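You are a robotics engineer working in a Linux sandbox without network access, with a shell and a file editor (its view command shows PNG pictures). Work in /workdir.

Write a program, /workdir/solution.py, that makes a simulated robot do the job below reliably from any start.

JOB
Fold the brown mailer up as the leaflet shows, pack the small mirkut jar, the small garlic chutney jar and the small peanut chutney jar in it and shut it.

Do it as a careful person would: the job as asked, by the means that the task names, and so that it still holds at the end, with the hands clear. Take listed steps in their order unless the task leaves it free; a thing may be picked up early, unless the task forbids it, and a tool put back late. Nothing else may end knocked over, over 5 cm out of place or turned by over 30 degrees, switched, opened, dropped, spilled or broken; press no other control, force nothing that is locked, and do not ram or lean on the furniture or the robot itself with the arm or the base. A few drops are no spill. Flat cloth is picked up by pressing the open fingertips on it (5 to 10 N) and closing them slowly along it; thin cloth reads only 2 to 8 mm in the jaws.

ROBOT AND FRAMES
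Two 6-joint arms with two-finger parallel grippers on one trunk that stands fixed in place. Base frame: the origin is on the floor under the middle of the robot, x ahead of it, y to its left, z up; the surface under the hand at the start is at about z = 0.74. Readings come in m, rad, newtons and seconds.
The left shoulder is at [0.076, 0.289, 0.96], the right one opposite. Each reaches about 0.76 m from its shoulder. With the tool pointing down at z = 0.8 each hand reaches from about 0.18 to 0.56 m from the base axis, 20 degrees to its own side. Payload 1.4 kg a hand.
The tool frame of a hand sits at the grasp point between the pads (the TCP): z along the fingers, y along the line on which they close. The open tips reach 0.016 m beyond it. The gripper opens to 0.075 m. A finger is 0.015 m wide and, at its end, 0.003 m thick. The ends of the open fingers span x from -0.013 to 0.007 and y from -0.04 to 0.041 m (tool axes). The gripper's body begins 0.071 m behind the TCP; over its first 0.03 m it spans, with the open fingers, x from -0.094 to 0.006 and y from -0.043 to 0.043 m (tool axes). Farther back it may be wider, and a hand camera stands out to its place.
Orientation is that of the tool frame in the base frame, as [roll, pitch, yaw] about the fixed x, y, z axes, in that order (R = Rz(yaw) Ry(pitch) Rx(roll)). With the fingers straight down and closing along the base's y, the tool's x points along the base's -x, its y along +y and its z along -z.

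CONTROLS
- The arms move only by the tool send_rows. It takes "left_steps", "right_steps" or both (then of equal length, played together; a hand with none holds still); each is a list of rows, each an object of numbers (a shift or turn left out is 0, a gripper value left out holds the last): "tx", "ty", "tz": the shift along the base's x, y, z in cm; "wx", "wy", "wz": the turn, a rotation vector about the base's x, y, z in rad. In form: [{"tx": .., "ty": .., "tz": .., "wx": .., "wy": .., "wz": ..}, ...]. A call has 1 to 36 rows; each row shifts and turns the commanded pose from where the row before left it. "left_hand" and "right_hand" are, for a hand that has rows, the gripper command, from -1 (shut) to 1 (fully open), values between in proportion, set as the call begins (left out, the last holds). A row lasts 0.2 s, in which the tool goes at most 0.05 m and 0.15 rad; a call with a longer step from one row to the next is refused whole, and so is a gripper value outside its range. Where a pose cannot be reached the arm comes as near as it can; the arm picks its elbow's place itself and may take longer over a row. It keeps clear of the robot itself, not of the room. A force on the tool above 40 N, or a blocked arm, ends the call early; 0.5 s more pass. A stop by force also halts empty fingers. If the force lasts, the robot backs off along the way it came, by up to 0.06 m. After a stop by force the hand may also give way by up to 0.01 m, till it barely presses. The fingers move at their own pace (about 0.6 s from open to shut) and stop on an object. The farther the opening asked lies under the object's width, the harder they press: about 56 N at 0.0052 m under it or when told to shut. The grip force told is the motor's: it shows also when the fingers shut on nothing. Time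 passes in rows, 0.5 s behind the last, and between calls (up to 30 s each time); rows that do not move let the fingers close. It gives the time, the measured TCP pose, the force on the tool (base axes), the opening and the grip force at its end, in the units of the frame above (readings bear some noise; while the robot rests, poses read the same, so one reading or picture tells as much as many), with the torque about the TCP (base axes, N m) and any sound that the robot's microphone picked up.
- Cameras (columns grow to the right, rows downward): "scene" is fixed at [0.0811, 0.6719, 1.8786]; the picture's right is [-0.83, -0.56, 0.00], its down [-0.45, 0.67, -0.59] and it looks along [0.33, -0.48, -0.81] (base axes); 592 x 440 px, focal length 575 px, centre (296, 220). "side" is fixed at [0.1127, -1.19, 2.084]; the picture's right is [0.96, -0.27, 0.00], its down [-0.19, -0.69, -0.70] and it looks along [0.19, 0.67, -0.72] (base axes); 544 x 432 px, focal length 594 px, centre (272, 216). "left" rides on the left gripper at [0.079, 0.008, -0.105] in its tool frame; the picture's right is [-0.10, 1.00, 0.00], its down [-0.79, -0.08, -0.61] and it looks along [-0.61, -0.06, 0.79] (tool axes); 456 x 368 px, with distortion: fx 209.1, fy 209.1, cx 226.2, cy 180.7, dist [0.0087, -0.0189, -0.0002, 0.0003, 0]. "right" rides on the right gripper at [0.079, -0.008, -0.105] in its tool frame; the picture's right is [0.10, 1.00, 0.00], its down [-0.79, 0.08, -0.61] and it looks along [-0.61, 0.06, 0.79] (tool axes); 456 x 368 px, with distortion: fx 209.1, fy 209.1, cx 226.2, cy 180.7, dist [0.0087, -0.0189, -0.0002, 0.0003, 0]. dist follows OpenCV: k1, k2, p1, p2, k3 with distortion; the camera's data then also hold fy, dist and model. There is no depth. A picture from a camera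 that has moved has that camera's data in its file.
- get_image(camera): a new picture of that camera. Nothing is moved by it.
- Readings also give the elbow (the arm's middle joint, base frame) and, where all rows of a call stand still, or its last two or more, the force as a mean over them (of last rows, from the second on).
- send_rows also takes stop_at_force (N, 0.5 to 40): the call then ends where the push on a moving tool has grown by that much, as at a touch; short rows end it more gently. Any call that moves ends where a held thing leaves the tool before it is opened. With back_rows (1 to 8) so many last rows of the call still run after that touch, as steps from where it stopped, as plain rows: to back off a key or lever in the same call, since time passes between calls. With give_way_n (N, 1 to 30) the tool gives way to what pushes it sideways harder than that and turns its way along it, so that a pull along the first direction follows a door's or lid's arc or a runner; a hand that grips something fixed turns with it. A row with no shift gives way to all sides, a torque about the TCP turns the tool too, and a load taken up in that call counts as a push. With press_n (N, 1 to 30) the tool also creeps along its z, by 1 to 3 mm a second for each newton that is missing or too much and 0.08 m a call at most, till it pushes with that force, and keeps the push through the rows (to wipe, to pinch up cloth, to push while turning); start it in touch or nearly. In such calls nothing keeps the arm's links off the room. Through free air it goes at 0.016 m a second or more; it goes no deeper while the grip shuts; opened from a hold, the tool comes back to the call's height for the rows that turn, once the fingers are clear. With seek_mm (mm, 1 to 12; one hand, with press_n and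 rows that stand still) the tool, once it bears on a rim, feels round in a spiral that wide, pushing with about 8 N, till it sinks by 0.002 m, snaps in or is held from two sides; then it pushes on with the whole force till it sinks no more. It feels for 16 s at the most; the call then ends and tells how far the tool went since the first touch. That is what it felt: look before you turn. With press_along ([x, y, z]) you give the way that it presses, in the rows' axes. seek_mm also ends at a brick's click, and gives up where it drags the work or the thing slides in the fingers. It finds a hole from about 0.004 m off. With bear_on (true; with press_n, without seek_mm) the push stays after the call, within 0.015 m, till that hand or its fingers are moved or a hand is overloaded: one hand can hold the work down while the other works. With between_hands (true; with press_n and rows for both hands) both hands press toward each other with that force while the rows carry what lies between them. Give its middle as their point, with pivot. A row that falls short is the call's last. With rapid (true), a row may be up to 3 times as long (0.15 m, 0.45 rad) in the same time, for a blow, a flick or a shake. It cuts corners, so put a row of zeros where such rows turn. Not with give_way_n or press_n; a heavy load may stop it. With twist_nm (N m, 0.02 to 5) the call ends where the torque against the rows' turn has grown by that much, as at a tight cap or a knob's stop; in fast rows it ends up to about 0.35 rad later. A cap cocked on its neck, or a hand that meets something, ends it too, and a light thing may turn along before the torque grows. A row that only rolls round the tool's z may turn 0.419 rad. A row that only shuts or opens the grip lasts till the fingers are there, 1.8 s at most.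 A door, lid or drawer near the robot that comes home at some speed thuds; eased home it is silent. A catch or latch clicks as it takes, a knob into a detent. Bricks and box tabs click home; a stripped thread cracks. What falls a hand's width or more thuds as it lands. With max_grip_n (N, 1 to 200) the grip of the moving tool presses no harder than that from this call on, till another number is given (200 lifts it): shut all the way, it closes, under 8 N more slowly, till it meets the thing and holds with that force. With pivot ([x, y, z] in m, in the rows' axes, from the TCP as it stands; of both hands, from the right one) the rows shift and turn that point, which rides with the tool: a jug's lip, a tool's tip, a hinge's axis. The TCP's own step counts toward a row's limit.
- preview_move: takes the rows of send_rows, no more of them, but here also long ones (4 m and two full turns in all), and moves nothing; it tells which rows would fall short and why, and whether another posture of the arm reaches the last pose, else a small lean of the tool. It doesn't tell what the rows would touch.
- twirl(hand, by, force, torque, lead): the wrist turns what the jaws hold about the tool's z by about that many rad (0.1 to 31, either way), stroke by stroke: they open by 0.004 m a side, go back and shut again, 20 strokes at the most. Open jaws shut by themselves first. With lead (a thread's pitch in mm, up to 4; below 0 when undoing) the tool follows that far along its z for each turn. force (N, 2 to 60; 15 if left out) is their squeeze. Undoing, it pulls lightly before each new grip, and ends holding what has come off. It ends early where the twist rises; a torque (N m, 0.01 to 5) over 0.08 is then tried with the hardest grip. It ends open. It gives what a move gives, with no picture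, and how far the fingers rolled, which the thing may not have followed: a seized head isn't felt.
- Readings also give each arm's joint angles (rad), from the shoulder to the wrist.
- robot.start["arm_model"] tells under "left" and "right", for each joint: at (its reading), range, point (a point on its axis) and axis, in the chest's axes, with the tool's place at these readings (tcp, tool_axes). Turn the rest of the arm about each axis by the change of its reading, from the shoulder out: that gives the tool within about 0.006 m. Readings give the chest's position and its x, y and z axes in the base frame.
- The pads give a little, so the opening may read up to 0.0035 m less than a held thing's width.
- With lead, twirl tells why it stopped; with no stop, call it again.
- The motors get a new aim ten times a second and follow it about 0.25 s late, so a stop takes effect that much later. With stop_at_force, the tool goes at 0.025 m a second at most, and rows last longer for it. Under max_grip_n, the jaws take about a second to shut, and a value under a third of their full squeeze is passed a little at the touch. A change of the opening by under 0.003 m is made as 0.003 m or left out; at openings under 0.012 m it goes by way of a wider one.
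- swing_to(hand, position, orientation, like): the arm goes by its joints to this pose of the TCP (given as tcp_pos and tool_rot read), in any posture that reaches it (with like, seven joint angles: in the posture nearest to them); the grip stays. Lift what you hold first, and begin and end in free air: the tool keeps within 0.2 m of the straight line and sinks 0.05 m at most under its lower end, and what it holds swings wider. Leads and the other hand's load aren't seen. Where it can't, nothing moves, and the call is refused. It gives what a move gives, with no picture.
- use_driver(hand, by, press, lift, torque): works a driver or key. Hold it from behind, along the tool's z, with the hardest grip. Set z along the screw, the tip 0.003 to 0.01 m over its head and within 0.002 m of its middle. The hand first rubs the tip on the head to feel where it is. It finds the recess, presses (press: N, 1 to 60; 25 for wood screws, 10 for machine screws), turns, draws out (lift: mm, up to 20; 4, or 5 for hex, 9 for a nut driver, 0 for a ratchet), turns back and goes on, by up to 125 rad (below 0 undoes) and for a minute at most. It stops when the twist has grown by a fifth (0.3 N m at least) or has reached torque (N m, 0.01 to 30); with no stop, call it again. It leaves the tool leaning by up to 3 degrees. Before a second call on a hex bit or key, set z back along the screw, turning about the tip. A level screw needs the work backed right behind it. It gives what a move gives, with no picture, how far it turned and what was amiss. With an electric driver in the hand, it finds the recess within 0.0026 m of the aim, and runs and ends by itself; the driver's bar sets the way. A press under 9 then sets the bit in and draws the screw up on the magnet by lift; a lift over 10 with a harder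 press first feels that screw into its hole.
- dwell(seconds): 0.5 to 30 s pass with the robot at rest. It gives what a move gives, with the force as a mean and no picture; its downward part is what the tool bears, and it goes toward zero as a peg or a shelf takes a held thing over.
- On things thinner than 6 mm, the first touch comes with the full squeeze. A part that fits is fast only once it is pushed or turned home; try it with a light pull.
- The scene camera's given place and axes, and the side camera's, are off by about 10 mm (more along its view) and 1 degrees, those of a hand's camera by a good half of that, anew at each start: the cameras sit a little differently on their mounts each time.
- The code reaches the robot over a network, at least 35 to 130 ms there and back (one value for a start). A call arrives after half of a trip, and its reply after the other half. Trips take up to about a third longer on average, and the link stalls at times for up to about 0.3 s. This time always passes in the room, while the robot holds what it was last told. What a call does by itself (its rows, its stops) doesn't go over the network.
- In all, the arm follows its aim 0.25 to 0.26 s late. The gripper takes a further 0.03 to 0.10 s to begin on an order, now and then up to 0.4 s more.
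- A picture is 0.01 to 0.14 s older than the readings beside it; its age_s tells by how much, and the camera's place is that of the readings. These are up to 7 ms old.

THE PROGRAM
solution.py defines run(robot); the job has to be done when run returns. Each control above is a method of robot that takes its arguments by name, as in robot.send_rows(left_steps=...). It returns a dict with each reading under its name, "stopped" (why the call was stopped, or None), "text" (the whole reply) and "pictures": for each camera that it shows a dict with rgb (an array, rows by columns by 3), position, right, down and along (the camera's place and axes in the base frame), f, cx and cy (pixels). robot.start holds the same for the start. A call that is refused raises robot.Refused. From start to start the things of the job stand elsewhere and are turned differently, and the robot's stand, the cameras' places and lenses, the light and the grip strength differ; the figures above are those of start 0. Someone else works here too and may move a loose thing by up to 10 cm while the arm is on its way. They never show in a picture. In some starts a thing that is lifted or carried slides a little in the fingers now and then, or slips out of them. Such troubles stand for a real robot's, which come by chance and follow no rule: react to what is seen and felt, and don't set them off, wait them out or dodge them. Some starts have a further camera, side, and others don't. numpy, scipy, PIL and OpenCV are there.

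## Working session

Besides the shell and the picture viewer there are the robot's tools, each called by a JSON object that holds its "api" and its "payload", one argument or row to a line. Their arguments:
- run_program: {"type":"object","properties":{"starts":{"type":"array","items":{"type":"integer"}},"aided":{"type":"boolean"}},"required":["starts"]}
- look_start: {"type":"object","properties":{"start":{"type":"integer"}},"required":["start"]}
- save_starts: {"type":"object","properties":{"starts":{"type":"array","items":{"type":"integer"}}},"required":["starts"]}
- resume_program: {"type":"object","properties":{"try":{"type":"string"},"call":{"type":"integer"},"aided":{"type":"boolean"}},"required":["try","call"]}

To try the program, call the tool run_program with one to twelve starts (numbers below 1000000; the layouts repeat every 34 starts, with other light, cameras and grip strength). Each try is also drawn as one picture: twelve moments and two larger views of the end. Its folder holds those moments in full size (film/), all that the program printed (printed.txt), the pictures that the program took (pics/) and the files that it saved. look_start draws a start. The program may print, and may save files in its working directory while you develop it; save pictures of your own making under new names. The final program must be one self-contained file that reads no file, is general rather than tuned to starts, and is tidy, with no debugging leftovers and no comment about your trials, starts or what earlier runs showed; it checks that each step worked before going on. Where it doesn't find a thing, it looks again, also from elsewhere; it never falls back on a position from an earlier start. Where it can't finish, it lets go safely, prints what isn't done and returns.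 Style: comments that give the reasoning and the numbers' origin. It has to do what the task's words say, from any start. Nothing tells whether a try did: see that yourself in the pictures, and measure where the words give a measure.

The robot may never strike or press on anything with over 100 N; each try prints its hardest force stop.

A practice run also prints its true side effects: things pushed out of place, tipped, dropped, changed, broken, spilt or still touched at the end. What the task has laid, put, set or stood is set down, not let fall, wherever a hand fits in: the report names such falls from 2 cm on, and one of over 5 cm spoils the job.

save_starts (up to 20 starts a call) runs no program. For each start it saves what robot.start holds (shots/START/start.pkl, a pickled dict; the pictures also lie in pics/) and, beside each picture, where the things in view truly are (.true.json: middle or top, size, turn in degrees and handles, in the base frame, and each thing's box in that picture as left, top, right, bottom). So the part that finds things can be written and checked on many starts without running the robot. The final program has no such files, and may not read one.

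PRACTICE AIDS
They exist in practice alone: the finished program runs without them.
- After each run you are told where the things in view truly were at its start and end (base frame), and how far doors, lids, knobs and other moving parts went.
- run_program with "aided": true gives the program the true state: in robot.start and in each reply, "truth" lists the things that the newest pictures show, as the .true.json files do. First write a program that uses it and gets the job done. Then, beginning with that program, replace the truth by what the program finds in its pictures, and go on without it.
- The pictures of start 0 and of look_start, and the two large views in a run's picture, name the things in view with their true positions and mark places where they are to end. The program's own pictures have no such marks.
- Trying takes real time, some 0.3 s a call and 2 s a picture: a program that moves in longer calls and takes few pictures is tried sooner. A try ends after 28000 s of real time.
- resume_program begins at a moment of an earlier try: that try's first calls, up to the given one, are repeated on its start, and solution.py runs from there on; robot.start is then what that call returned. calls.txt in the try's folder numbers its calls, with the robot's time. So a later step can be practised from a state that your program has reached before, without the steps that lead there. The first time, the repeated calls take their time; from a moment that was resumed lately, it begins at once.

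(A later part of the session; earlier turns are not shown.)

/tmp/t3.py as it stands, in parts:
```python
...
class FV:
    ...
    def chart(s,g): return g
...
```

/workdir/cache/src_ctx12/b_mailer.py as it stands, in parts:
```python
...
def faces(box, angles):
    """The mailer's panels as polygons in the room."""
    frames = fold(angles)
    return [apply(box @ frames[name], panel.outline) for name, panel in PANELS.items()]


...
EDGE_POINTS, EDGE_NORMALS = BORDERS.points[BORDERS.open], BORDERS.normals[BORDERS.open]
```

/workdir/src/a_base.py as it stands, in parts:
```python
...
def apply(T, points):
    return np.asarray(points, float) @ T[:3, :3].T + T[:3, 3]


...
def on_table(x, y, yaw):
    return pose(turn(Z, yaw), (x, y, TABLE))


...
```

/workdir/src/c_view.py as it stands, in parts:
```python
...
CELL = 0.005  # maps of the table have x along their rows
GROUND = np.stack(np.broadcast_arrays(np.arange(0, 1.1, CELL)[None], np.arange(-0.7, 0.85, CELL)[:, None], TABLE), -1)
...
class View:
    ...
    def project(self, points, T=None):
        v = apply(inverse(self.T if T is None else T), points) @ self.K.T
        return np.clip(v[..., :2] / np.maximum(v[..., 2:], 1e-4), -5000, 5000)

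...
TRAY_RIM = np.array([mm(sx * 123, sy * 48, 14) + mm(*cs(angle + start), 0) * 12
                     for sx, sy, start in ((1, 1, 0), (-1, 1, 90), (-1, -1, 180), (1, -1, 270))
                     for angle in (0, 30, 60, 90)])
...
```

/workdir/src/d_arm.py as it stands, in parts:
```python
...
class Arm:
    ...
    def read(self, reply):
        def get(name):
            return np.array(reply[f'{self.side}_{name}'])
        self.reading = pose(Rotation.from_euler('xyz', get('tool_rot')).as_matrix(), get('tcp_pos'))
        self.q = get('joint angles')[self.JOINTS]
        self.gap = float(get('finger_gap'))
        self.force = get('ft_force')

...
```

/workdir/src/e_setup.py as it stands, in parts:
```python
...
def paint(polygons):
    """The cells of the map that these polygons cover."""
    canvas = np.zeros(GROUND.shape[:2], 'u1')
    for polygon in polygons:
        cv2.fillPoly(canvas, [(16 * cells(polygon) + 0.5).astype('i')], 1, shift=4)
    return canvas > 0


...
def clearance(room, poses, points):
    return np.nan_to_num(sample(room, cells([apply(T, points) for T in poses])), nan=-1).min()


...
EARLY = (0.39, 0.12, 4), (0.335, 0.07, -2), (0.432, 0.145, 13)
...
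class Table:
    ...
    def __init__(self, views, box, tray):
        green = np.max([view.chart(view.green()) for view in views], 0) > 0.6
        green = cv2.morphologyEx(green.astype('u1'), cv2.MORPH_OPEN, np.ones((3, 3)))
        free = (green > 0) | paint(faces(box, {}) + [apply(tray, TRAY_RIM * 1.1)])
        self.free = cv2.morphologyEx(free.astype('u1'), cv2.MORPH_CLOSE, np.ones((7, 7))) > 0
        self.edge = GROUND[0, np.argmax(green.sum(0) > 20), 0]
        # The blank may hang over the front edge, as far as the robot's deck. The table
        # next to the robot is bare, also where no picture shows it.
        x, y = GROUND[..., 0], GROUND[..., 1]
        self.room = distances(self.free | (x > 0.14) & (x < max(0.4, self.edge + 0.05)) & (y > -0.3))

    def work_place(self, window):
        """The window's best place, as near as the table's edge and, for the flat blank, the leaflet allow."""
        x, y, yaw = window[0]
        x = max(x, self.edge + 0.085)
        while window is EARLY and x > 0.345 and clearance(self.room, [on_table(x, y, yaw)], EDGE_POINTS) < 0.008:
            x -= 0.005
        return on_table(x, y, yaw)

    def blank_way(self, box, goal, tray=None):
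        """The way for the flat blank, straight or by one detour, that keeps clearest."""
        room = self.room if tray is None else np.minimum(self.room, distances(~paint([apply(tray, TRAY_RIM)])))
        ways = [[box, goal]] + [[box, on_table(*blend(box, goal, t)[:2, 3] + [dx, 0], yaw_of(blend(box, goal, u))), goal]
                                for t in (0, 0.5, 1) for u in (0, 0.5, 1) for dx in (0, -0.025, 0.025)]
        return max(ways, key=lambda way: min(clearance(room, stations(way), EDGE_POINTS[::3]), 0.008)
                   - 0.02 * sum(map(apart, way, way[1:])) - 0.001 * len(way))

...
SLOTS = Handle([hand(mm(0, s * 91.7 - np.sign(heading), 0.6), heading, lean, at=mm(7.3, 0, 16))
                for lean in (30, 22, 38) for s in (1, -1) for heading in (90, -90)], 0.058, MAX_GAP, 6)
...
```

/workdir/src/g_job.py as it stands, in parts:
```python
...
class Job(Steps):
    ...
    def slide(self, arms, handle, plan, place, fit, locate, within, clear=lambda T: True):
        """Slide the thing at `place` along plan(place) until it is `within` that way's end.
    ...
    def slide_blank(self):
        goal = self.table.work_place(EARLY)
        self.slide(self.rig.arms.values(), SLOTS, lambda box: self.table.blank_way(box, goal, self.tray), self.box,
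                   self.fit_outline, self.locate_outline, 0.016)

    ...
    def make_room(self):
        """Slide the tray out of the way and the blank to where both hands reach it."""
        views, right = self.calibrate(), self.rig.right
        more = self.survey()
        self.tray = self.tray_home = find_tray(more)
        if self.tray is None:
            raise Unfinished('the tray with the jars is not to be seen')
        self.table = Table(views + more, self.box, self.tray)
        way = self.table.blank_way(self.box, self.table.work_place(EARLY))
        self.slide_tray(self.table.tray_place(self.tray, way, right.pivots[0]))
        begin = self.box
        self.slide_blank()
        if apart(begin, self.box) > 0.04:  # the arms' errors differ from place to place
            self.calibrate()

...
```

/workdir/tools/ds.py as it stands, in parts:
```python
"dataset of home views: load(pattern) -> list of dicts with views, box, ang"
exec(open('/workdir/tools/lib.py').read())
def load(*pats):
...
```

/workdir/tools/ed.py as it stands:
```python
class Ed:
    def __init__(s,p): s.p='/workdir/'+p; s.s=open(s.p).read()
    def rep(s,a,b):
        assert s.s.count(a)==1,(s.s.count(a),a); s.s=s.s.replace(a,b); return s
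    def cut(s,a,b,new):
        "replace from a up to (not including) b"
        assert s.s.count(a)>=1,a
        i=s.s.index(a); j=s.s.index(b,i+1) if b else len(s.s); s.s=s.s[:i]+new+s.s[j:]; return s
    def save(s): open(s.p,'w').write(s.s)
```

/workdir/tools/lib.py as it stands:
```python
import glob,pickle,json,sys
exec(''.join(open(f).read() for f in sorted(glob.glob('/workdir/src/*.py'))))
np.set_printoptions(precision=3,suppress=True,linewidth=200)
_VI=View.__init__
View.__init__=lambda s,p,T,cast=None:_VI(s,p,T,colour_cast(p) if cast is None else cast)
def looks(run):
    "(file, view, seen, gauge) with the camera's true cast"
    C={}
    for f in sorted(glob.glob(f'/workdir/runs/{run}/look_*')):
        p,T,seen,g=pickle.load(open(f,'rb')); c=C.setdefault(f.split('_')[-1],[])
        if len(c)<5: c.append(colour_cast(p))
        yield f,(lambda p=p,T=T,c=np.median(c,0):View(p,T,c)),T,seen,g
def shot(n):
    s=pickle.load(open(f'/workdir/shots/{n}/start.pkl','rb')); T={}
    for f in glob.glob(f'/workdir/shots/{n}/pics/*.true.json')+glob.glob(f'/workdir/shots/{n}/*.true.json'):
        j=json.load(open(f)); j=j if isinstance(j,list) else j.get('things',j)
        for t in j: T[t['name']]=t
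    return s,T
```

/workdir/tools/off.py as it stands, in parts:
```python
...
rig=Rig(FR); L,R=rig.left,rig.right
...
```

```bash
cd /workdir && sed -n 330,501p src/f_fold.py
```

```text
        else:
            return
        self.note_jar(name, seen)
        grasp = pose(p=seen - top) @ grasp

        def slot(y, z, tilt=6):
            foot = mm(2, y, 3 + z)
            return self.box @ about(foot, turn(Y, -tilt)) @ hand(foot + mm(0, 0, 18), 90, lean)
        rig.move({arm: [raised(grasp, 40), grasp]}, speed=0.08, hold=1)
        self.note('at jar', arm)
        rig.grip({arm: 0}, max_grip_n=35, hold=6)
        outside = self.shifted(slot(-50, 95), -15, -110, 0)
        rig.carrying = True
        try:
            rig.follow({arm: [raised(grasp, 12), raised(grasp, 85)]}, 4)
            self.note('lifted', arm)
            if arm.gap < 0.035:
                raise Blocked('the jar has slipped')
            # Tilted to the front, the wrist passes the edge of the tuck flap.
            rig.move({arm: [outside, slot(y - 6, 95, 13)]})
            rig.move({arm: slot(y - 6, 75, 13)}, speed=0.06, hold=1)
            rig.settle(arm)
            rig.move({arm: [slot(y - 6, 25, 13), slot(y - 6, 6), slot(y, 5), slot(y, -1)]}, speed=0.06, hold=2)
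            self.note('down', arm)
        except Blocked:
            if arm.gap > 0.035 and arm.tool[2, 3] > TABLE + 0.035:  # still held in the air: take it back
                rig.move({arm: [pose(p=(outside - arm.tool)[2, 3] * Z) @ arm.tool, raised(grasp, 85), grasp]}, speed=0.1, hold=2)
            raise
        finally:
            rig.carrying, arm.load = False, np.zeros(3)
        rig.grip({arm: 0.056}, hold=3)
        rig.move({arm: [slot(y, 35), slot(y - 10, 90), outside]}, speed=0.1)

    def note_jar(self, name, seen):
        pass

    def hold_side(self, arm):
        return self.at((-22, sign(arm) * 95, 52), 0, 50)

    def grip_side(self, arm):
        rig, hold = self.rig, self.hold_side(arm)
        rig.move({arm: raised(hold, 35)}, gaps={arm: 0.03}, speed=0.08)
        rig.settle(arm)
        rig.move({arm: hold}, speed=0.08)
        rig.grip({arm: 0}, max_grip_n=35, hold=4)
        rig.move({arm: self.push(arm, hold, (0, 0, -14))}, speed=0.08)

    def leave_side(self, arm):
        rig, hold = self.rig, self.hold_side(arm)
        rig.move({arm: arm.tool}, speed=0.08)
        rig.grip({arm: 0.03})
        rig.move({arm: [raised(hold, 30), self.at((-50, sign(arm) * 105, 110), 0, 42), self.at((-50, sign(arm) * 190, 140), 0, 42)]})

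    def fold_wing(self, worker, holder):
        rig, s, gap = self.rig, sign(worker), 70
        self.expected = {worker.side + ' wing': 96}

        def wing(angle, heading, clear, out=40):
            c, sine = cs(angle)
            return self.at((57.7 - out * sine + clear * c, s * (87.7 + out * c + clear * sine), 122), -s * heading, 66,
                           at=(0, -s * gap / 2, 16))
        rig.swing({holder: raised(self.hold_side(holder), 50), worker: wing(0, 55, 0, 105)}, gaps={worker: gap / 1000})
        self.grip_side(holder)
        self.note('held', holder)
        rig.move({worker: wing(0, 55, 30, 85)}, speed=0.1)
        rig.settle(worker)
        rig.move({worker: wing(0, 55, 30, 35)}, speed=0.1)
        for step in ((20, 55, 8), (45, 55, 3), (70, 62, 1), (95, 68, 0), (120, 75, 0), (145, 78, 0)):
            rig.follow({worker: wing(*step)}, 7, speed=0.08)
        rig.settle(worker, most=7, within=0.004)
        self.note('pushed', worker)
        worker.load = np.zeros(3)
        rig.move({worker: self.at((53, s * 55, 122), -s * 78, 66)}, gaps={worker: 0}, max_grip_n=12, speed=0.04)
        for _ in range(3):
            if worker.gap > 0.014:
                rig.grip({worker: 0}, hold=1)
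        rig.dwell(1.5)
        self.note('squeezed', worker)
        rig.move({worker: [wing(130, 78, 0), wing(100, 70, 6)]}, gaps={worker: gap / 1000}, speed=0.06)
        rig.move({worker: [wing(70, 60, 10), wing(30, 55, 0, 100), self.at((-20, s * 200, 150), -s * 30, 50)]})
        self.leave_side(holder)

    def on_tuck(self, lid, tuck, gap, y, side, clear=0, out=34):
        """The left hand astride the lid's ridge, its near fingertip on the tuck."""
        panel = self.box @ fold({'back': 90, 'lid': lid, 'tuck': tuck})['tuck']
        return hand(apply(panel, mm(234 + out, y, -clear)), yaw_of(self.box), max(0, lid - 40), -90, mm(0, -gap / 2, 16), side)

    def fold_tuck(self):
        rig, left, right = self.rig, self.rig.left, self.rig.right
        self.expected = {'tuck': 75, 'lid': 2}

        def gripped(angle, lid=6, back=0):
            R = turn(Z, 35) @ np.column_stack([-X, Z, Y])
            panel = self.box @ fold({'back': 90, 'lid': lid, 'tuck': angle})['tuck']
            return panel @ pose(R, mm(265, -50, 1.5) - R @ mm(0, 0, 16 + back))

        def peg(angle, lid=3, clear=0):
            return self.on_tuck(lid, angle, 62, 42, -32, clear, 38)
        aside = self.at((20, 130, 215), 0, 8, -90, -40)
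        begin = np.clip(self.angles['tuck'], 0, 60), self.angles['lid']
        rig.swing({right: gripped(*begin, 60), left: aside}, gaps={right: 0.045, left: 0.062})
        rig.settle(right, left)
        rig.move({right: gripped(*begin)}, speed=0.08)
        rig.grip({right: 0}, max_grip_n=45, hold=5)
        self.note('tuck gripped', right)
        rig.move({right: [self.push(right, gripped(a, lid), (0, 0, -3))
                          for a, lid in ((5, 3), (30, 6), (55, 6), (80, 6)) if a > begin[0]]}, speed=0.08)
        self.note('twisted', right)
        rig.move({left: peg(80, 6, 25)}, speed=0.12)
        rig.move({left: self.push(left, peg(80, 6), (0, 0, -4))}, speed=0.05)
        self.note('taken', left, right)
        rig.grip({right: 0.025}, hold=1)
        rig.move({right: [self.shifted(gripped(73), 0, -45, 0), self.shifted(gripped(62), 0, -80, 10)]}, speed=0.1)
        self.note('handed over', left)
        left.load = -5 * Z
        for angle in (90, 105, 120, 133):
            rig.follow({left: peg(angle)}, 10, speed=0.08)
            self.note(f'peg {angle}', left)
        rig.settle(left, most=10, within=0.003)
        rig.dwell(3)
        self.note('pushed', left)
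        left.load = np.zeros(3)
        rig.move({left: [peg(110), peg(85, 0), peg(70, 0, 15), aside]}, speed=0.08)
        rig.move({right: self.at((-40, -170, 200), 50, 40), left: self.shifted(aside, -60, 30, 10)})
        self.note('tuck')

    def shut(self):
        rig, left, right = self.rig, self.rig.left, self.rig.right
        begin, bent = self.angles['back'] + self.angles['lid'] - 90, self.angles['tuck']
        self.expected = {'lid': 90, 'tuck': 88}

        def front(x, z=30, y=0):
            return self.at((x, y, z), 65, 62, 82, at=(6, 0, 16))

        def vee(lid, gap, tuck=113, clear=0, out=40):
            return self.on_tuck(lid, tuck, gap, 12, -42, clear, out)

        def top(angle, lean, force=0, clear=0, side=-42):
            panel, pad = self.box @ fold({'back': 90, 'lid': angle})['lid'], mm(0, 29, 16)
            T = hand(apply(panel, mm(205, 12, -clear)), yaw_of(self.box), lean, -90, pad, side)
            return left.pushing(T, -force * Z, pad)
        away = self.at((-105, -140, 130), 60, 45, 50)
        rig.swing({right: away, left: self.at((-20, 200, 170), -30, 50)}, gaps={right: 0, left: 0.058})
        rig.move({right: front(-80, 70, -100)})
        rig.move({right: [front(-75, 40, -40), front(-70)], left: [self.at((20, 170, 215), -10, 15, -70, -35), vee(begin, 58, bent, 25)]})
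        rig.settle(right, left)
        rig.move({right: front(-59), left: vee(begin, 58, bent)}, speed=0.06)
        self.note('ready', left, right)
        for tuck in (100, 113):
            rig.follow({left: vee(begin + 3, 58, tuck)}, 7, speed=0.06)
            self.note(f'tuck {tuck}', left)
        rig.move({left: vee(begin + 5, 41)}, gaps={left: 0.02}, max_grip_n=6, speed=0.025, hold=3)
        self.note('pinched', left)
        for lid in (14, 21, 28, 37, 46, 55, 64):
            if lid > begin + 5:
                gap = 1000 * left.gap
                rig.follow({left: vee(lid, gap, out=np.clip((gap - 3) / 1.02, 15, 42)), right: front(-59)}, 9, speed=0.06)
                self.note(f'lid {lid}', left, right)
        left.load, right.load = np.zeros(3), np.zeros(3)
        rig.move({left: top(72, 20, 3), right: front(-75, 40, -100)}, gaps={left: 0.058}, speed=0.08)
        self.note('in', left)
        rig.move({left: [top(82, 10, 5, side=-30), top(90, 5, 9, side=-25)]}, speed=0.06, hold=10)
        self.note('pressed', left)
        rig.move({left: [top(90, 5, side=-25), top(90, 5, 0, 80, -25)]}, speed=0.08, hold=5)
        rig.move({right: [front(-85, 70, -110), away]})
        self.note('released')

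    def note(self, tag, *arms):
        pass
```

```bash
cd /workdir && python3 - <<'E'
exec(open('/workdir/tools/ed.py').read())
Ed('src/e_setup.py').rep('''        green = np.max([view.chart(view.green()) for view in views], 0) > 0.6
        green = cv2.morphologyEx(green.astype('u1'), cv2.MORPH_OPEN, np.ones((3, 3)))
        free = (green > 0) | paint(faces(box, {}) + [apply(tray, TRAY_RIM * 1.1)])
        self.free = cv2.morphologyEx(free.astype('u1'), cv2.MORPH_CLOSE, np.ones((7, 7))) > 0
        self.edge = GROUND[0, np.argmax(green.sum(0) > 20), 0]
''','''        greens = [cv2.morphologyEx((view.chart(view.green()) > 0.6).astype('u1'), cv2.MORPH_OPEN, np.ones((3, 3))) for view in views]
        free = np.any(greens, 0) | paint(faces(box, {}) + [apply(tray, TRAY_RIM * 1.1)])
        self.free = cv2.morphologyEx(free.astype('u1'), cv2.MORPH_CLOSE, np.ones((7, 7))) > 0
        # The front edge is where the green begins. From the robot's side of it a camera also sees the
        # table's green flank, and the nearest reading may be a stray one.
        begins = sorted(GROUND[0, np.argmax(green.sum(0) > 20), 0] for view, green in zip(views, greens)
                        if view.T[0, 3] > 0.25 and green.sum(0).max() > 20)
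        self.edge = begins[:2][-1] + CELL / 2
''').cut('''    def work_place(self, window):''','''    def blank_way(''','''    def work_place(self, window, flat=False):
        """The window's best place, as near as the table's edge and the leaflet allow."""
        x, y, yaw = window[0]
        x = max(x, self.edge + 0.08)
        if flat:  # the fingertip that lifts the blank's front edge must not meet the table's edge instead
            x = min(max(x, self.edge + 0.16), self.edge + 0.08, key=lambda choice: abs(choice - x))
        while window is EARLY and x > 0.345 and clearance(self.room, [on_table(x, y, yaw)], EDGE_POINTS) < 0.008:
            x -= 0.005
        return on_table(x, y, yaw)

''').save()
Ed('src/g_job.py').rep('''        goal = self.table.work_place(EARLY)
        self.slide(self.rig.arms.values(), SLOTS''','''        goal = self.table.work_place(EARLY, flat=True)
        self.slide(self.rig.arms.values(), SLOTS''').rep("self.table.blank_way(self.box, self.table.work_place(EARLY))","self.table.blank_way(self.box, self.table.work_place(EARLY, flat=True))").save()
E
cat /tmp/t3.py | head -40; python3 tools/lg.py 076_start48 'pack_jar_g2' 'zzzz' | cut -c1-200 | head -50; ls runs/076_start48/ | grep look | tail -32 | tr '\n' ' '
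```

```text
exec(open('/workdir/tools/off.py').read())
import time
M=pickle.load(open('/workdir/cache/maps.pkl','rb')); tiles=[]
class FV:
    def __init__(s,g): s.g=g
    def green(s): return s.g
    def chart(s,g): return g
for n,(green,b,tt,rgb) in M.items():
    t0=time.time(); tb=Table([FV(g) for g in green],b,tt); goal=tb.work_place(True); way=tb.blank_way(b,goal)
    cl=clearance(tb.room,stations(way),EDGE_POINTS); ch=SLOTS.choose([L,R],way)
    P=next(tb.tray_places(tt,way,R.pivots[0]),None); o=f'{n:2d} x {goal[0,3]:.3f} way{len(way)} cl {cl*1e3:.0f} '+(ch[0].side[0]+str([g is ch[1] for g in SLOTS.grips].index(True)) if ch else 'NONE')
    im=(np.max(rgb,0)*1.2).clip(0,255).astype('u1')[:,:,::-1]*(.5+.5*tb.free[...,None]); im=im.astype('u1')
    if P is not None:
        e=offset(P,tt); ch=RIM.choose([R],[tt,P]); o+=f' tray {e[0]*1e3:.0f},{e[1]*1e3:.0f},{np.degrees(e[5]):.0f} '+(str([g is ch[1] for g in RIM.grips].index(True)) if ch else 'NONE')
        cv2.polylines(im,[(cells(apply(P,TRAY_RIM))*16).astype('i')],True,(0,0,255),1,shift=4)
    else: o+=' NO PLACE'
    print(o,f'{time.time()-t0:.1f}s')
    for p in PANELS.values(): cv2.polylines(im,[(cells(apply(goal,p.outline))*16).astype('i')],True,(255,0,0),1,shift=4)
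    im=np.ascontiguousarray(im[10:260,25:195].transpose(1,0,2)[::-1,::-1]); cv2.putText(im,str(n),(3,15),0,.5,(0,255,255)); tiles.append(im)
tiles+=[tiles[0]*0]
cv2.imwrite('/workdir/v/s.png',np.vstack([np.hstack(tiles[i:i+7]) for i in range(0,35,7)]))
##### 076_start48

== pack_jar_g2 call 763
 jar err [-22.3 2.5 -5. ]
[801] at jar: (429,106,0) y2 F=89 B=89 rfe~90 lfe=90 rbe~90 lbe=90 rO~90 rT~86 rI~94 lO=90 lT=93 lI=86 r tip[43 -407 23] lag[1 -1 -1] E[0 0 -2] g69.9
[806] lifted: (429,106,0) y2 F=89 B=89 rfe~90 lfe=90 rbe~90 lbe=90 rO~90 rT~86 rI~94 lO=90 lT=93 lI=86 r tip[44 -406 105] lag[0 -1 2] E[-0 -0 2] g43.0
[816] down: (430,108,1) y2 F=89 B=89 rfe=90 lfe=90 rbe=90 lbe~90 rO=90 rT=86 rI=94 lO=90 lT~93 lI=87 r tip[0 -1 20] lag[-0 1 -0] E[0 0 -0] g43.0
LOC [823] pack_jar: (420,121,4)
== pack_jar_g3 call 797
 jar err [-14.7 -23.1 0. ]
[885] at jar: (441,123,0) y12 F=89 B=88 rfe=90 lfe=90 rbe=90 lbe~90 rO=90 rT=86 rI=94 lO=90 lT=93 lI=87 r tip[-2 14 40] lag[-9 -8 -18] E[-0 0 -4] g69.9
[892] lifted: (441,122,0) y12 F=89 B=89 rfe=90 lfe=90 rbe~90 lbe~90 rO=90 rT=86 rI=94 lO~90 lT=93 lI=87 r tip[-13 7 106] lag[2 -1 1] E[-0 -1 2] g0.0
BLOCKED the jar has slipped
LOC [901] pack_jar: (431,135,14)
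LOC [903] pack_jar: (431,135,14)
== pack_jar_g4 call 894
 mailer [430.5 136.5] 14 err [-0.2 1.2 0.3]
[913] down: (441,122,0) y12 F=89 B=89 rfe=90 lfe=90 rbe=90 lbe~90 rO=90 rT=86 rI=94 lO~90 lT=93 lI=87 l tip[-57 -32 45] lag[0 -0 -1] E[0 0 -0] g36.1
[916] held: (441,122,0) y12 F=89 B=89 rfe=90 lfe=90 rbe=90 lbe~90 rO=90 rT=86 rI=94 lO~90 lT=93 lI=87 l tip[-57 -32 45] lag[-0 0 -1] E[0 0 -0] g2.5
[917] drag: (435,118,0) y8 F=89 B=89 rfe=90 lfe=90 rbe=90 lbe~90 rO=90 rT=86 rI=94 lO~90 lT=93 lI=87 l tip[-56 -32 46] lag[-2 -1 -1 ] E[-0 -0 -0] g2.5
[918] drag: (428,110,0) y2 F=89 B=89 rfe=90 lfe=90 rbe=90 lbe~90 rO=90 rT=86 rI=94 lO~90 lT=93 lI=87 l tip[-56 -33 46] lag[0 0 -1 ] E[0 -0 -0] g2.5
 mailer [418. 122.] 4 err [-1.1 0.1 -0.1]
LOC [928] recentre: (419,122,4)
LOC [1025] pack_jar: (425,142,12)
Not done: packing the jars, shutting the lid (the garlic chutney jar is not in the mailer).
 tray [554.3 -305.3] 95 err [-2.9 1.4 0.4]
 tray [554.3 -296.8] 95 err [-2.9 9.9 0.4]
[1048] down: (436,129,0) y10 F~89 B~89 rfe=90 lfe=90 rbe~90 lbe=90 rO=90 rT~86 rI~94 lO=90 lT=93 lI=87 r tip[-22 -450 6] lag[-0 -1 1] E[-0 -0 -1] g26.9
[1050] held: (436,129,0) y10 F~89 B~89 rfe=90 lfe=90 rbe~90 lbe=90 rO=90 rT~86 rI~94 lO=90 lT=93 lI=87 r tip[-22 -450 6] lag[-1 -1 0] E[-0 -0 -1] g2.3
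[1051] drag: (436,129,0) y10 F~89 B~89 rfe=90 lfe=90 rbe~90 lbe=90 rO=90 rT~86 rI~94 lO=90 lT=93 lI=87 r tip[-36 -435 6 ] lag[-7 4 0] E[-2 1 -0] g2.3
[1052] drag: (436,129,0) y10 F~89 B~89 rfe=90 lfe=90 rbe~90 lbe~90 rO=90 rT=86 rI=94 lO=90 lT=93 lI~87 r tip[-62 -413 6] lag[-3 1 0] E[-2 1 -0] g2.3
[1054] drag: (436,129,0) y10 F~89 B~89 rfe=90 lfe=90 rbe=90 lbe~90 rO=90 rT=86 rI=94 lO~90 lT=93 lI~87 r tip[-86 -393 5] lag[-1 1 1] E[-2 1 -0] g2.3
[1055] drag: (436,129,0) y10 F~89 B~89 rfe=90 lfe=90 rbe=90 lbe~90 rO=90 rT=86 rI=94 lO~90 lT=93 lI~87 r tip[-108 -374 5] lag[-1 1 1] E[-2 1 -0] g2.3
[1056] drag: (436,129,0) y10 F~89 B~89 rfe=90 lfe=90 rbe=90 lbe~90 rO=90 rT=86 rI=94 lO=90 lT=93 lI~87 r tip[-132 -353 5] lag[2 -1 1] E[-1 1 -0] g2.3
[1057] drag: (436,129,0) y10 F~89 B~89 rfe=90 lfe=90 rbe=90 lbe~90 rO=90 rT=86 rI=94 lO=90 lT=93 lI~87 r tip[-153 -334 5] lag[2 -0 2] E[-1 1 -0] g2.3
 tray [404.3 -222.8] 94 err [-3. -1.2 0.3]
DONE
look_108_right.pkl look_109_left.pkl look_110_right.pkl look_111_right.pkl look_112_right.pkl look_113_right.pkl look_114_right.pkl look_115_right.pkl look_116_right.pkl look_117_right.pkl look_118_right.pkl look_119_right.pkl look_120_right.pkl look_121_right.pkl look_122_right.pkl look_123_right.pkl look_124_right.pkl look_125_right.pkl look_126_right.pkl look_127_right.pkl look_128_right.pkl look_129_right.pkl look_130_right.pkl look_131_right.pkl look_132_right.pkl look_133_right.pkl look_134_right.pkl look_135_left.pkl look_136_right.pkl look_137_right.pkl look_138_right.pkl look_139_right.pkl 
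```

```bash
cd /workdir && python3 tools/lg.py 076_start48 'pack_jar_g' 'pack_jar_g2' | cut -c1-170 | sed 's/F=8.*lI.8[0-9]//' | head -30; grep -n "thud" runs/076_start48/calls.txt | cut -c1-200 | head; sed -n '/^JARS/,/^$/p;/^def fit_jar/,/^def [a-z_]*(/p;/^def search_jar/,/^def [a-z_]*(/p' src/c_view.py src/b_mailer.py src/a_base.py; cat > /tmp/a.py <<'E'
exec(open('/workdir/tools/lib.py').read())
L=list(looks('076_start48')); tiles=[]
for f,v,T,seen,g in L:
    n=int(f.split('_')[-2])
    if 97<=n<=108:
        im=v().rgb.clip(0,255).astype('u1')[:,:,::-1].copy(); im=cv2.resize(im,None,fx=.7,fy=.7); cv2.putText(im,f.split('look_')[1][:9],(3,15),0,.5,(0,255,255)); tiles.append(im)
cv2.imwrite('/workdir/v/s.png',np.vstack([np.hstack(tiles[i:i+4]) for i in range(0,12,4)]))
E
python3 /tmp/a.py
```

```text
##### 076_start48

== pack_jar_g call 725
 jar err [-3.4 0.3 0. ]
[775] at jar: (429,106,0) y2  r tip[105 -432 22] lag[1 -1 0] E[0 -0 -1 ] g69.7
[780] lifted: (429,106,0) y2  r tip[104 -432 108] lag[2 -1 -0] E[0 -0 2] g43.5
 STOP stopped in row 1 (right hand): the held thing left the tool
BLOCKED a hand was stopped: stopped in row 1 (right hand): the held thing left the tool
LOC [793] pack_jar: (419,119,4)
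== pack_jar_g2 call 763
JARS = {'mirkut': 13, 'garlic chutney': 58, 'peanut chutney': 80}
JAR_RADIUS, JAR_HEIGHT, TRAY_FLOOR = 0.0235, 0.044, 0.004
RING = np.array([(*cs(angle), 0) for angle in range(0, 360, 20)])
TRAY_RIM = np.array([mm(sx * 123, sy * 48, 14) + mm(*cs(angle + start), 0) * 12
                     for sx, sy, start in ((1, 1, 0), (-1, 1, 90), (-1, -1, 180), (1, -1, 270))
                     for angle in (0, 30, 60, 90)])

def search_jar(views, name):
    """Middle of a standing jar's lid, or None: a disc of its colour that all views put in
    one place at the lid's height, with tray or table round it."""
    def mean(image, radius):
        n = int(radius / CELL)
        disc = cv2.getStructuringElement(cv2.MORPH_ELLIPSE, (2 * n + 1,) * 2).astype('f')
        return cv2.filter2D(image, -1, disc / disc.sum())
    scores = []
    for view in views:
        lid = view.chart(view.lid(JARS[name]), TRAY_FLOOR + JAR_HEIGHT)
        green = view.chart(view.green())
        scores.append((mean(lid, 0.02) - 1.2 * mean(lid, 0.045)) * ramp(mean(green, 0.1), 0.05, 0.2))
    score = np.clip(scores, 0, None).sum(0)
    j, i = np.unravel_index(score.argmax(), score.shape)
    return GROUND[j, i] + (TRAY_FLOOR + JAR_HEIGHT) * Z if score[j, i] > 0.3 else None


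def fit_jar(views, name, top):
def fit_jar(views, name, top):
    """Middle of a standing jar's lid near `top`, or None if its colour isn't there."""
    masks = [2 * view.lid(JARS[name]) - 1 for view in views]

    def lid(x):  # 9 mm deep
        return [np.r_[x, top[2] - depth] + JAR_RADIUS * RING for depth in (0, 0.0045, 0.009)]
    x, score = climb(lambda x: cover(views, masks, lid(x)), top[:2], [0.012, 0.012])
    return np.r_[x, top[2]] if score > 0.2 * sum(view.draw(lid(x)).sum() for view in views) > 0 else None


def fit_tray(views, guesses):
```

View /workdir/v/s.png

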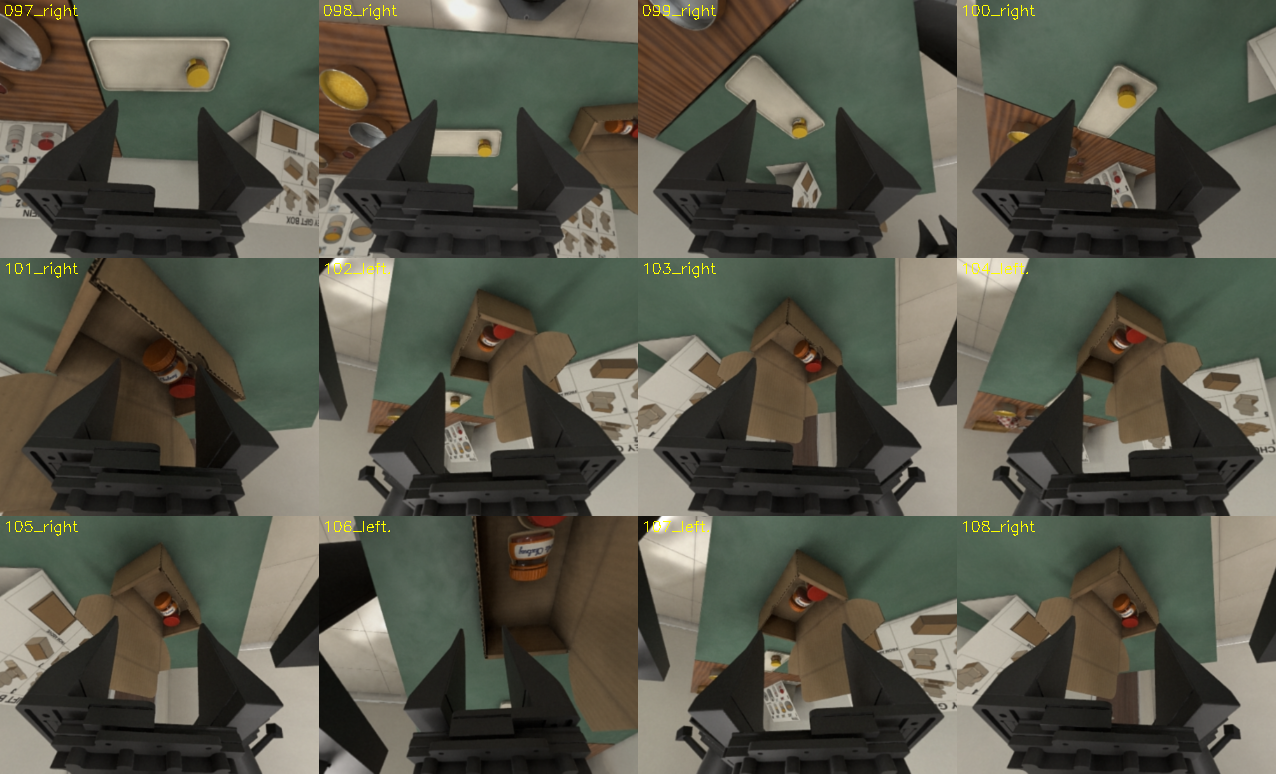

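```bash
cd /workdir && cat > /tmp/a.py <<'E'
exec(open('/workdir/tools/lib.py').read())
L=list(looks('076_start48')); tiles=[]
for f,v,T,seen,g in L:
    n=int(f.split('_')[-2])
    if n in (89,90,93,94):
        im=v().rgb.clip(0,255).astype('u1')[:250,60:400,::-1].copy(); im=cv2.resize(im,None,fx=1.6,fy=1.6); cv2.putText(im,f.split('look_')[1][:9],(3,15),0,.5,(0,255,255)); tiles.append(im)
        if n>=93: print([(t['name'],{k:t[k] for k in t if k not in('name','box')}) for t in (seen.values() if isinstance(seen,dict) else seen) if 'garlic' in t['name']])
cv2.imwrite('/workdir/v/s.png',np.vstack([np.hstack(tiles[i:i+2]) for i in range(0,4,2)]))
E
python3 /tmp/a.py; sed -n 110,200p src/c_view.py
```

```text
[('small garlic chutney jar', {'centre': [0.431, 0.132, 0.766], 'size': [0.047, 0.047, 0.044], 'yaw': 176.0, 'tilt': 93, 'foot_top_z': [0.733, 0.798]})]
[('small garlic chutney jar', {'centre': [0.431, 0.132, 0.766], 'size': [0.047, 0.047, 0.044], 'yaw': 176.0, 'tilt': 93, 'foot_top_z': [0.733, 0.798]})]
        v = apply(inverse(self.T if T is None else T), points) @ self.K.T
        return np.clip(v[..., :2] / np.maximum(v[..., 2:], 1e-4), -5000, 5000)

    def draw(self, polygons, canvas=None, value=1):
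        """The picture of these flat polygons: `value` inside them, 0 elsewhere."""
        canvas = np.zeros(self.warmth.shape, 'u1') if canvas is None else canvas
        P = self.K @ inverse(self.T)[:3]
        for polygon in polygons:
            v = apply(P, polygon)
            depth = v[:, 2] - 0.02
            if depth.min() < 0:  # cut off what lies behind the camera
                later = np.roll(depth, -1)
                cuts = v + (np.roll(v, -1, 0) - v) * (depth / (depth - later + 1e-12))[:, None]
                v = np.stack([v, cuts], 1)[np.c_[depth > 0, depth * later < 0]]
            if len(v):
                cv2.fillPoly(canvas, [(16 * v[:, :2] / v[:, 2:] + 0.5).astype('i')], value, shift=4)
        return canvas

    def chart(self, image, height=0):
        """An image of this camera as a map of the level `height` over the table; 0 where unseen."""
        return np.nan_to_num(sample(image, self.project(GROUND + height * Z)))

    def across(self, points, tangents, outward, T=None):
        """Pixels of edge points, and unit pixel normals that point to the outward side."""
        uv = self.project(points, T)
        t = self.project(points + 1e-4 * tangents, T) - uv
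        n = np.c_[t[:, 1], -t[:, 0]] / (np.linalg.norm(t, axis=1)[:, None] + 1e-12)
        return uv, n * np.sign(((self.project(points + 1e-4 * outward, T) - uv) * n).sum(1))[:, None]


def search_blank(view, yaws=range(-180, 180, 4)):
    """Pose of the flat blank in one picture and the share of it that matched.

    The picture is drawn as a map of the table, and the die-cut is slid over that map:
    it should cover card, with table all round it.
    """
    half = 66  # 0.33 m either way holds the blank and its margin
    warmth = view.chart(view.warmth)
    card = (ramp(warmth, 0.03, 0.055) * ramp(warmth, 0.14, 0.11)).astype('f')  # redder is wood
    table = ramp(warmth, -0.015, -0.045).astype('f')
    best = (-np.inf, None)
    for yaw in yaws:
        inside = np.zeros((2 * half + 1,) * 2, 'f')
        for panel in PANELS.values():
            corners = (panel.outline @ turn(Z, yaw).T)[:, :2] / CELL + half
            cv2.fillPoly(inside, [np.round(corners * 16).astype('i')], 1, shift=4)
        margin = cv2.dilate(inside, np.ones((9, 9))) - inside
        score = (cv2.filter2D(card, -1, inside - 1.5 * margin, borderType=cv2.BORDER_CONSTANT)
                 + cv2.filter2D(table, -1, margin - 1.5 * inside, borderType=cv2.BORDER_CONSTANT))
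        score /= inside.sum() + margin.sum()
        j, i = np.unravel_index(score.argmax(), score.shape)
        if score[j, i] > best[0]:
            best = (score[j, i], on_table(*GROUND[j, i, :2], yaw))
    return best[1], best[0]


def sight_blank(view, box, T, reaches=(12, 8, 5, 3, 3)):
    """Camera pose from the flat blank's outline, beginning at T.

    Returns the pose and the square root of its information matrix, or None if too
    little of the outline fits. reaches: how many pixels each round searches.
    """
    points, normals = apply(box, EDGE_POINTS), EDGE_NORMALS @ box[:3, :3].T
    # A near edge ends at the card's underside, a far edge at its upper side.
    points[:, 2] -= CARD / 2 * np.sign(((T[:3, 3] - points) * normals).sum(1))
    first, slack = T, np.diag(1 / np.r_[[0.02] * 3, [0.06] * 3] ** 2)
    for reach in reaches:
        uv, n = view.across(points, np.cross(Z, normals), normals, T)
        s = np.arange(-reach - 3, reach + 3.1, 0.5)
        v = sample(view.warmth, uv[:, None] + s[:, None] * n[:, None])
        step = np.where((v[:, :-12] > 0.035) & (v[:, 12:] < -0.025), v[:, 4:-8] - v[:, 8:-4], 0)
        strength, shift = peak(np.nan_to_num(step), s[6:-6], 5)
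        ok = strength > 0.025
        if ok.sum() < 70:
            return None
        found = uv + shift[:, None] * n
        for _ in range(4):
            def misses(x):
                return ((view.project(points[ok], nudged(T, x)) - found[ok]) * n[ok]).sum(1)
            r = misses(np.zeros(6))
            J, w = jacobian(misses, np.zeros(6), r), 1 / (1 + (5 * r / reach) ** 2)
            information = J.T @ (J * w[:, None]) + slack
            T = nudged(T, -np.linalg.solve(information, J.T @ (w * r) + slack @ offset(T, first)))
    if np.mean(np.abs(r) < 1) < 0.75:
        return None
    # Edges are good to about 0.6 px; the joints' play adds some 0.3 mm and 2 mrad.
    spread = 0.36 * np.linalg.inv(information) + np.diag(np.r_[[3e-4] * 3, [2e-3] * 3] ** 2)
    return T, np.linalg.cholesky(np.linalg.inv(spread)).T


def finger_outline():
```

View /workdir/v/s.png

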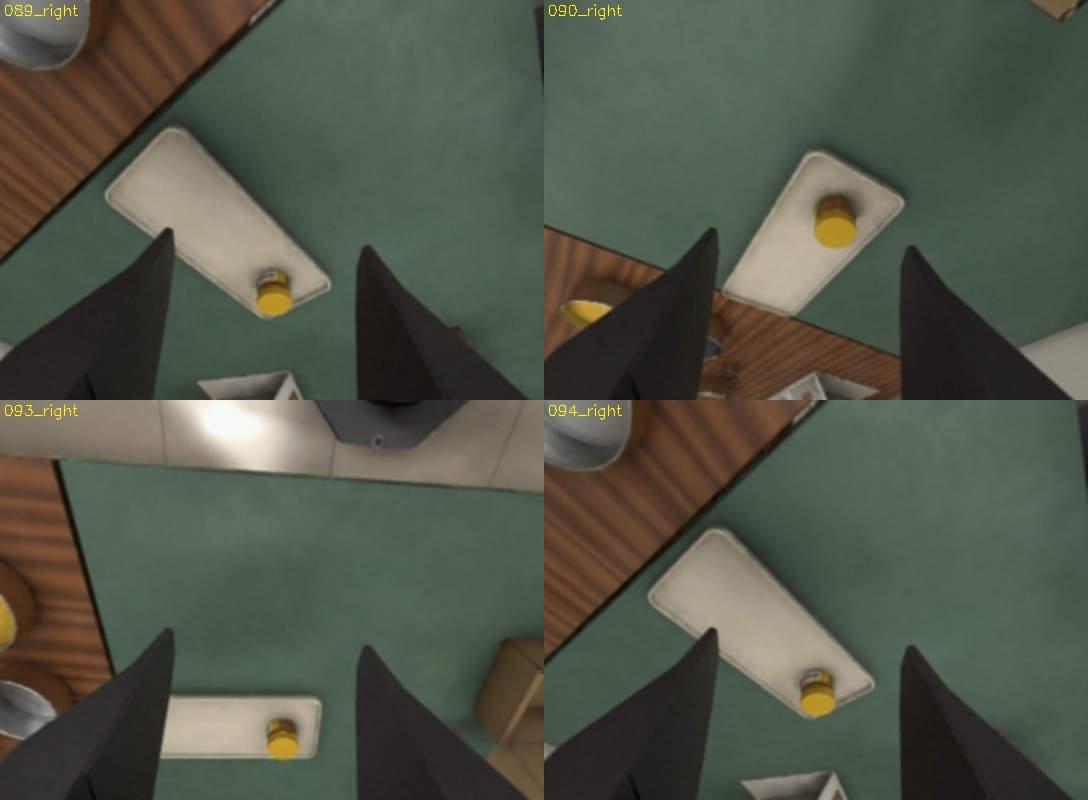

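```bash
cd /workdir && cat > /tmp/a.py <<'E'
exec(open('/workdir/tools/lib.py').read())
L=list(looks('076_start48')); tiles=[]
for f,v,T,seen,g in L:
    G_=[t for t in (seen.values() if isinstance(seen,dict) else seen) if 'garlic' in t['name']]
    if G_ and G_[0].get('tilt',0)>20 and G_[0]['centre'][1]<0:
        print(f[-13:],G_[0]['centre'],G_[0]['yaw'],G_[0]['tilt'])
        if 'right' in f:
            view=v(); u=view.project(np.array([G_[0]['centre']]))[0].astype(int); im=np.pad(view.rgb.clip(0,255).astype('u1'),((70,70),(70,70),(0,0)))[u[1]:u[1]+140,u[0]:u[0]+140,::-1].copy()
            if im.shape[:2]==(140,140): tiles.append(cv2.resize(im,None,fx=2.5,fy=2.5))
cv2.imwrite('/workdir/v/s.png',np.hstack(tiles[-3:]))
E
python3 /tmp/a.py; sed -n '/^def climb/,/^def fit_outline/p' src/c_view.py
```

```text
_081_left.pkl [0.508, -0.304, 0.771] 72.0 73
082_right.pkl [0.508, -0.304, 0.771] 72.0 73
083_right.pkl [0.508, -0.304, 0.771] 72.0 73
084_right.pkl [0.508, -0.304, 0.771] 72.0 73
def climb(score, x, steps, rounds=5):
    """The nearest peak of score(x) and its height, by steps along the axes that halve each round."""
    x, best = np.array(x, float), score(x)
    for size in 0.5 ** np.arange(rounds):
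        for _ in range(8):
            begin = x
            for step in [*np.diag(steps) * size, *np.diag(steps) * -size, None]:
                step = x - begin if step is None else step  # last, go on along the ridge just found
                while step.any() and (value := score(x + step)) > best:
                    x, best = x + step, value
            if x is begin:
                break
    return x, best


def cover(views, masks, polygons):
    """The sum of the masks over the pixels that these polygons cover."""
    return sum(cv2.sumElems(cv2.copyTo(mask, view.draw(polygons)))[0] for view, mask in zip(views, masks))


def fit_outline(score, guesses):
```

View /workdir/v/s.png

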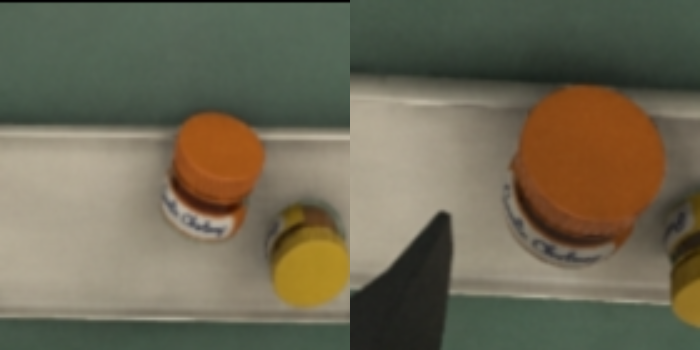

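```bash
cd /workdir && sed -n 1,106p src/a_base.py; grep -n "HAND_CORNERS" -B3 -A6 src/d_arm.py | head -60
```

```text
"""Fold a flat roll-end mailer, pack three jars in it and shut it.

Lengths are in metres unless a name or comment says mm; angles that describe the
mailer or the lean of a hand are in degrees. Poses are 4 x 4 matrices.
"""
import re
from itertools import product

import cv2
import numpy as np
from scipy.optimize import least_squares
from scipy.spatial.transform import Rotation

X, Y, Z = np.eye(3)
TABLE = 0.74      # height of the work surface
ROW = 0.2         # seconds that a row of send_rows lasts
MAX_GAP = 0.075   # the gripper's full opening
TIP = 0.016       # the fingertips reach this far beyond the TCP


class Unfinished(Exception):
    """A step could not be done; the text says which."""


class Blocked(Unfinished):
    """A motion could not be made or was cut short."""


# ---------------------------------------------------------------- geometry

def unit(v):
    v = np.asarray(v, float)
    return v / np.linalg.norm(v, axis=-1, keepdims=True)


def exp(w):
    """Rotation matrix of a rotation vector."""
    return cv2.Rodrigues(np.asarray(w, float))[0]


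def log(R):
    """Rotation vector of a rotation matrix."""
    return Rotation.from_matrix(R[:3, :3]).as_rotvec()


def turn(axis, degrees):
    return exp(np.asarray(axis, float) * np.radians(degrees))


def pose(R=np.eye(3), p=(0, 0, 0)):
    T = np.eye(4)
    T[:3, :3], T[:3, 3] = R, p
    return T


def inverse(T):
    return pose(T[:3, :3].T, -T[:3, :3].T @ T[:3, 3])


def apply(T, points):
    return np.asarray(points, float) @ T[:3, :3].T + T[:3, 3]


def about(point, R):
    """The motion that turns by R about a point."""
    return pose(R, point - R @ point)


def nudged(T, x):
    """T shifted by x[:3] and turned in place by x[3:]."""
    return pose(exp(x[3:6]) @ T[:3, :3], T[:3, 3] + x[:3])


def offset(A, B):
    """The six numbers by which B has to be nudged to become A."""
    return np.r_[A[:3, 3] - B[:3, 3], log(A[:3, :3] @ B[:3, :3].T)]


def on_table(x, y, yaw):
    return pose(turn(Z, yaw), (x, y, TABLE))


def yaw_of(T):
    return np.degrees(np.arctan2(T[1, 0], T[0, 0]))


def mm(*v):
    return np.array(v, float) / 1000


def cs(degrees):
    return np.cos(np.radians(degrees)), np.sin(np.radians(degrees))


def raised(T, height):
    return pose(p=mm(0, 0, height)) @ T


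def ramp(v, low, high):
    return np.clip((v - low) / (high - low), 0, 1)


def jacobian(f, x, r):
    return np.column_stack([(f(x + 1e-5 * e) - r) / 1e-5 for e in np.eye(len(x))])


1-# ---------------------------------------------------------------- arms
2-
3-# The corners of a hand, in its tool frame: tips, gripper body, camera and wrist.
4:HAND_CORNERS = np.array([mm(x, s * y, z) for s in (1, -1) for x, y, z in (
5-    (0, 41, 16), (6, 62, -64), (-94, 62, -64), (6, 45, -101), (-94, 45, -101), (98, 20, -97), (98, 20, -124),
6-    (-10, 34, -255), (-78, 34, -255))])
7-
8-
9-def over_deck(T):
10-    """How far a hand at T stays from the robot's deck, which fills x < 0.15 and z < 0.845."""
11:    return (apply(T, HAND_CORNERS)[:, ::2] - [0.15, 0.845]).max(1).min()
12-
13-
14-def off_deck(T, margin):
15-    """T, tipped forward about its fingertips until it keeps `margin` from the deck; by 20 degrees at most."""
16-    for degrees in range(21):
17-        tipped = about(apply(T, TIP * Z), turn(Y, degrees)) @ T
```

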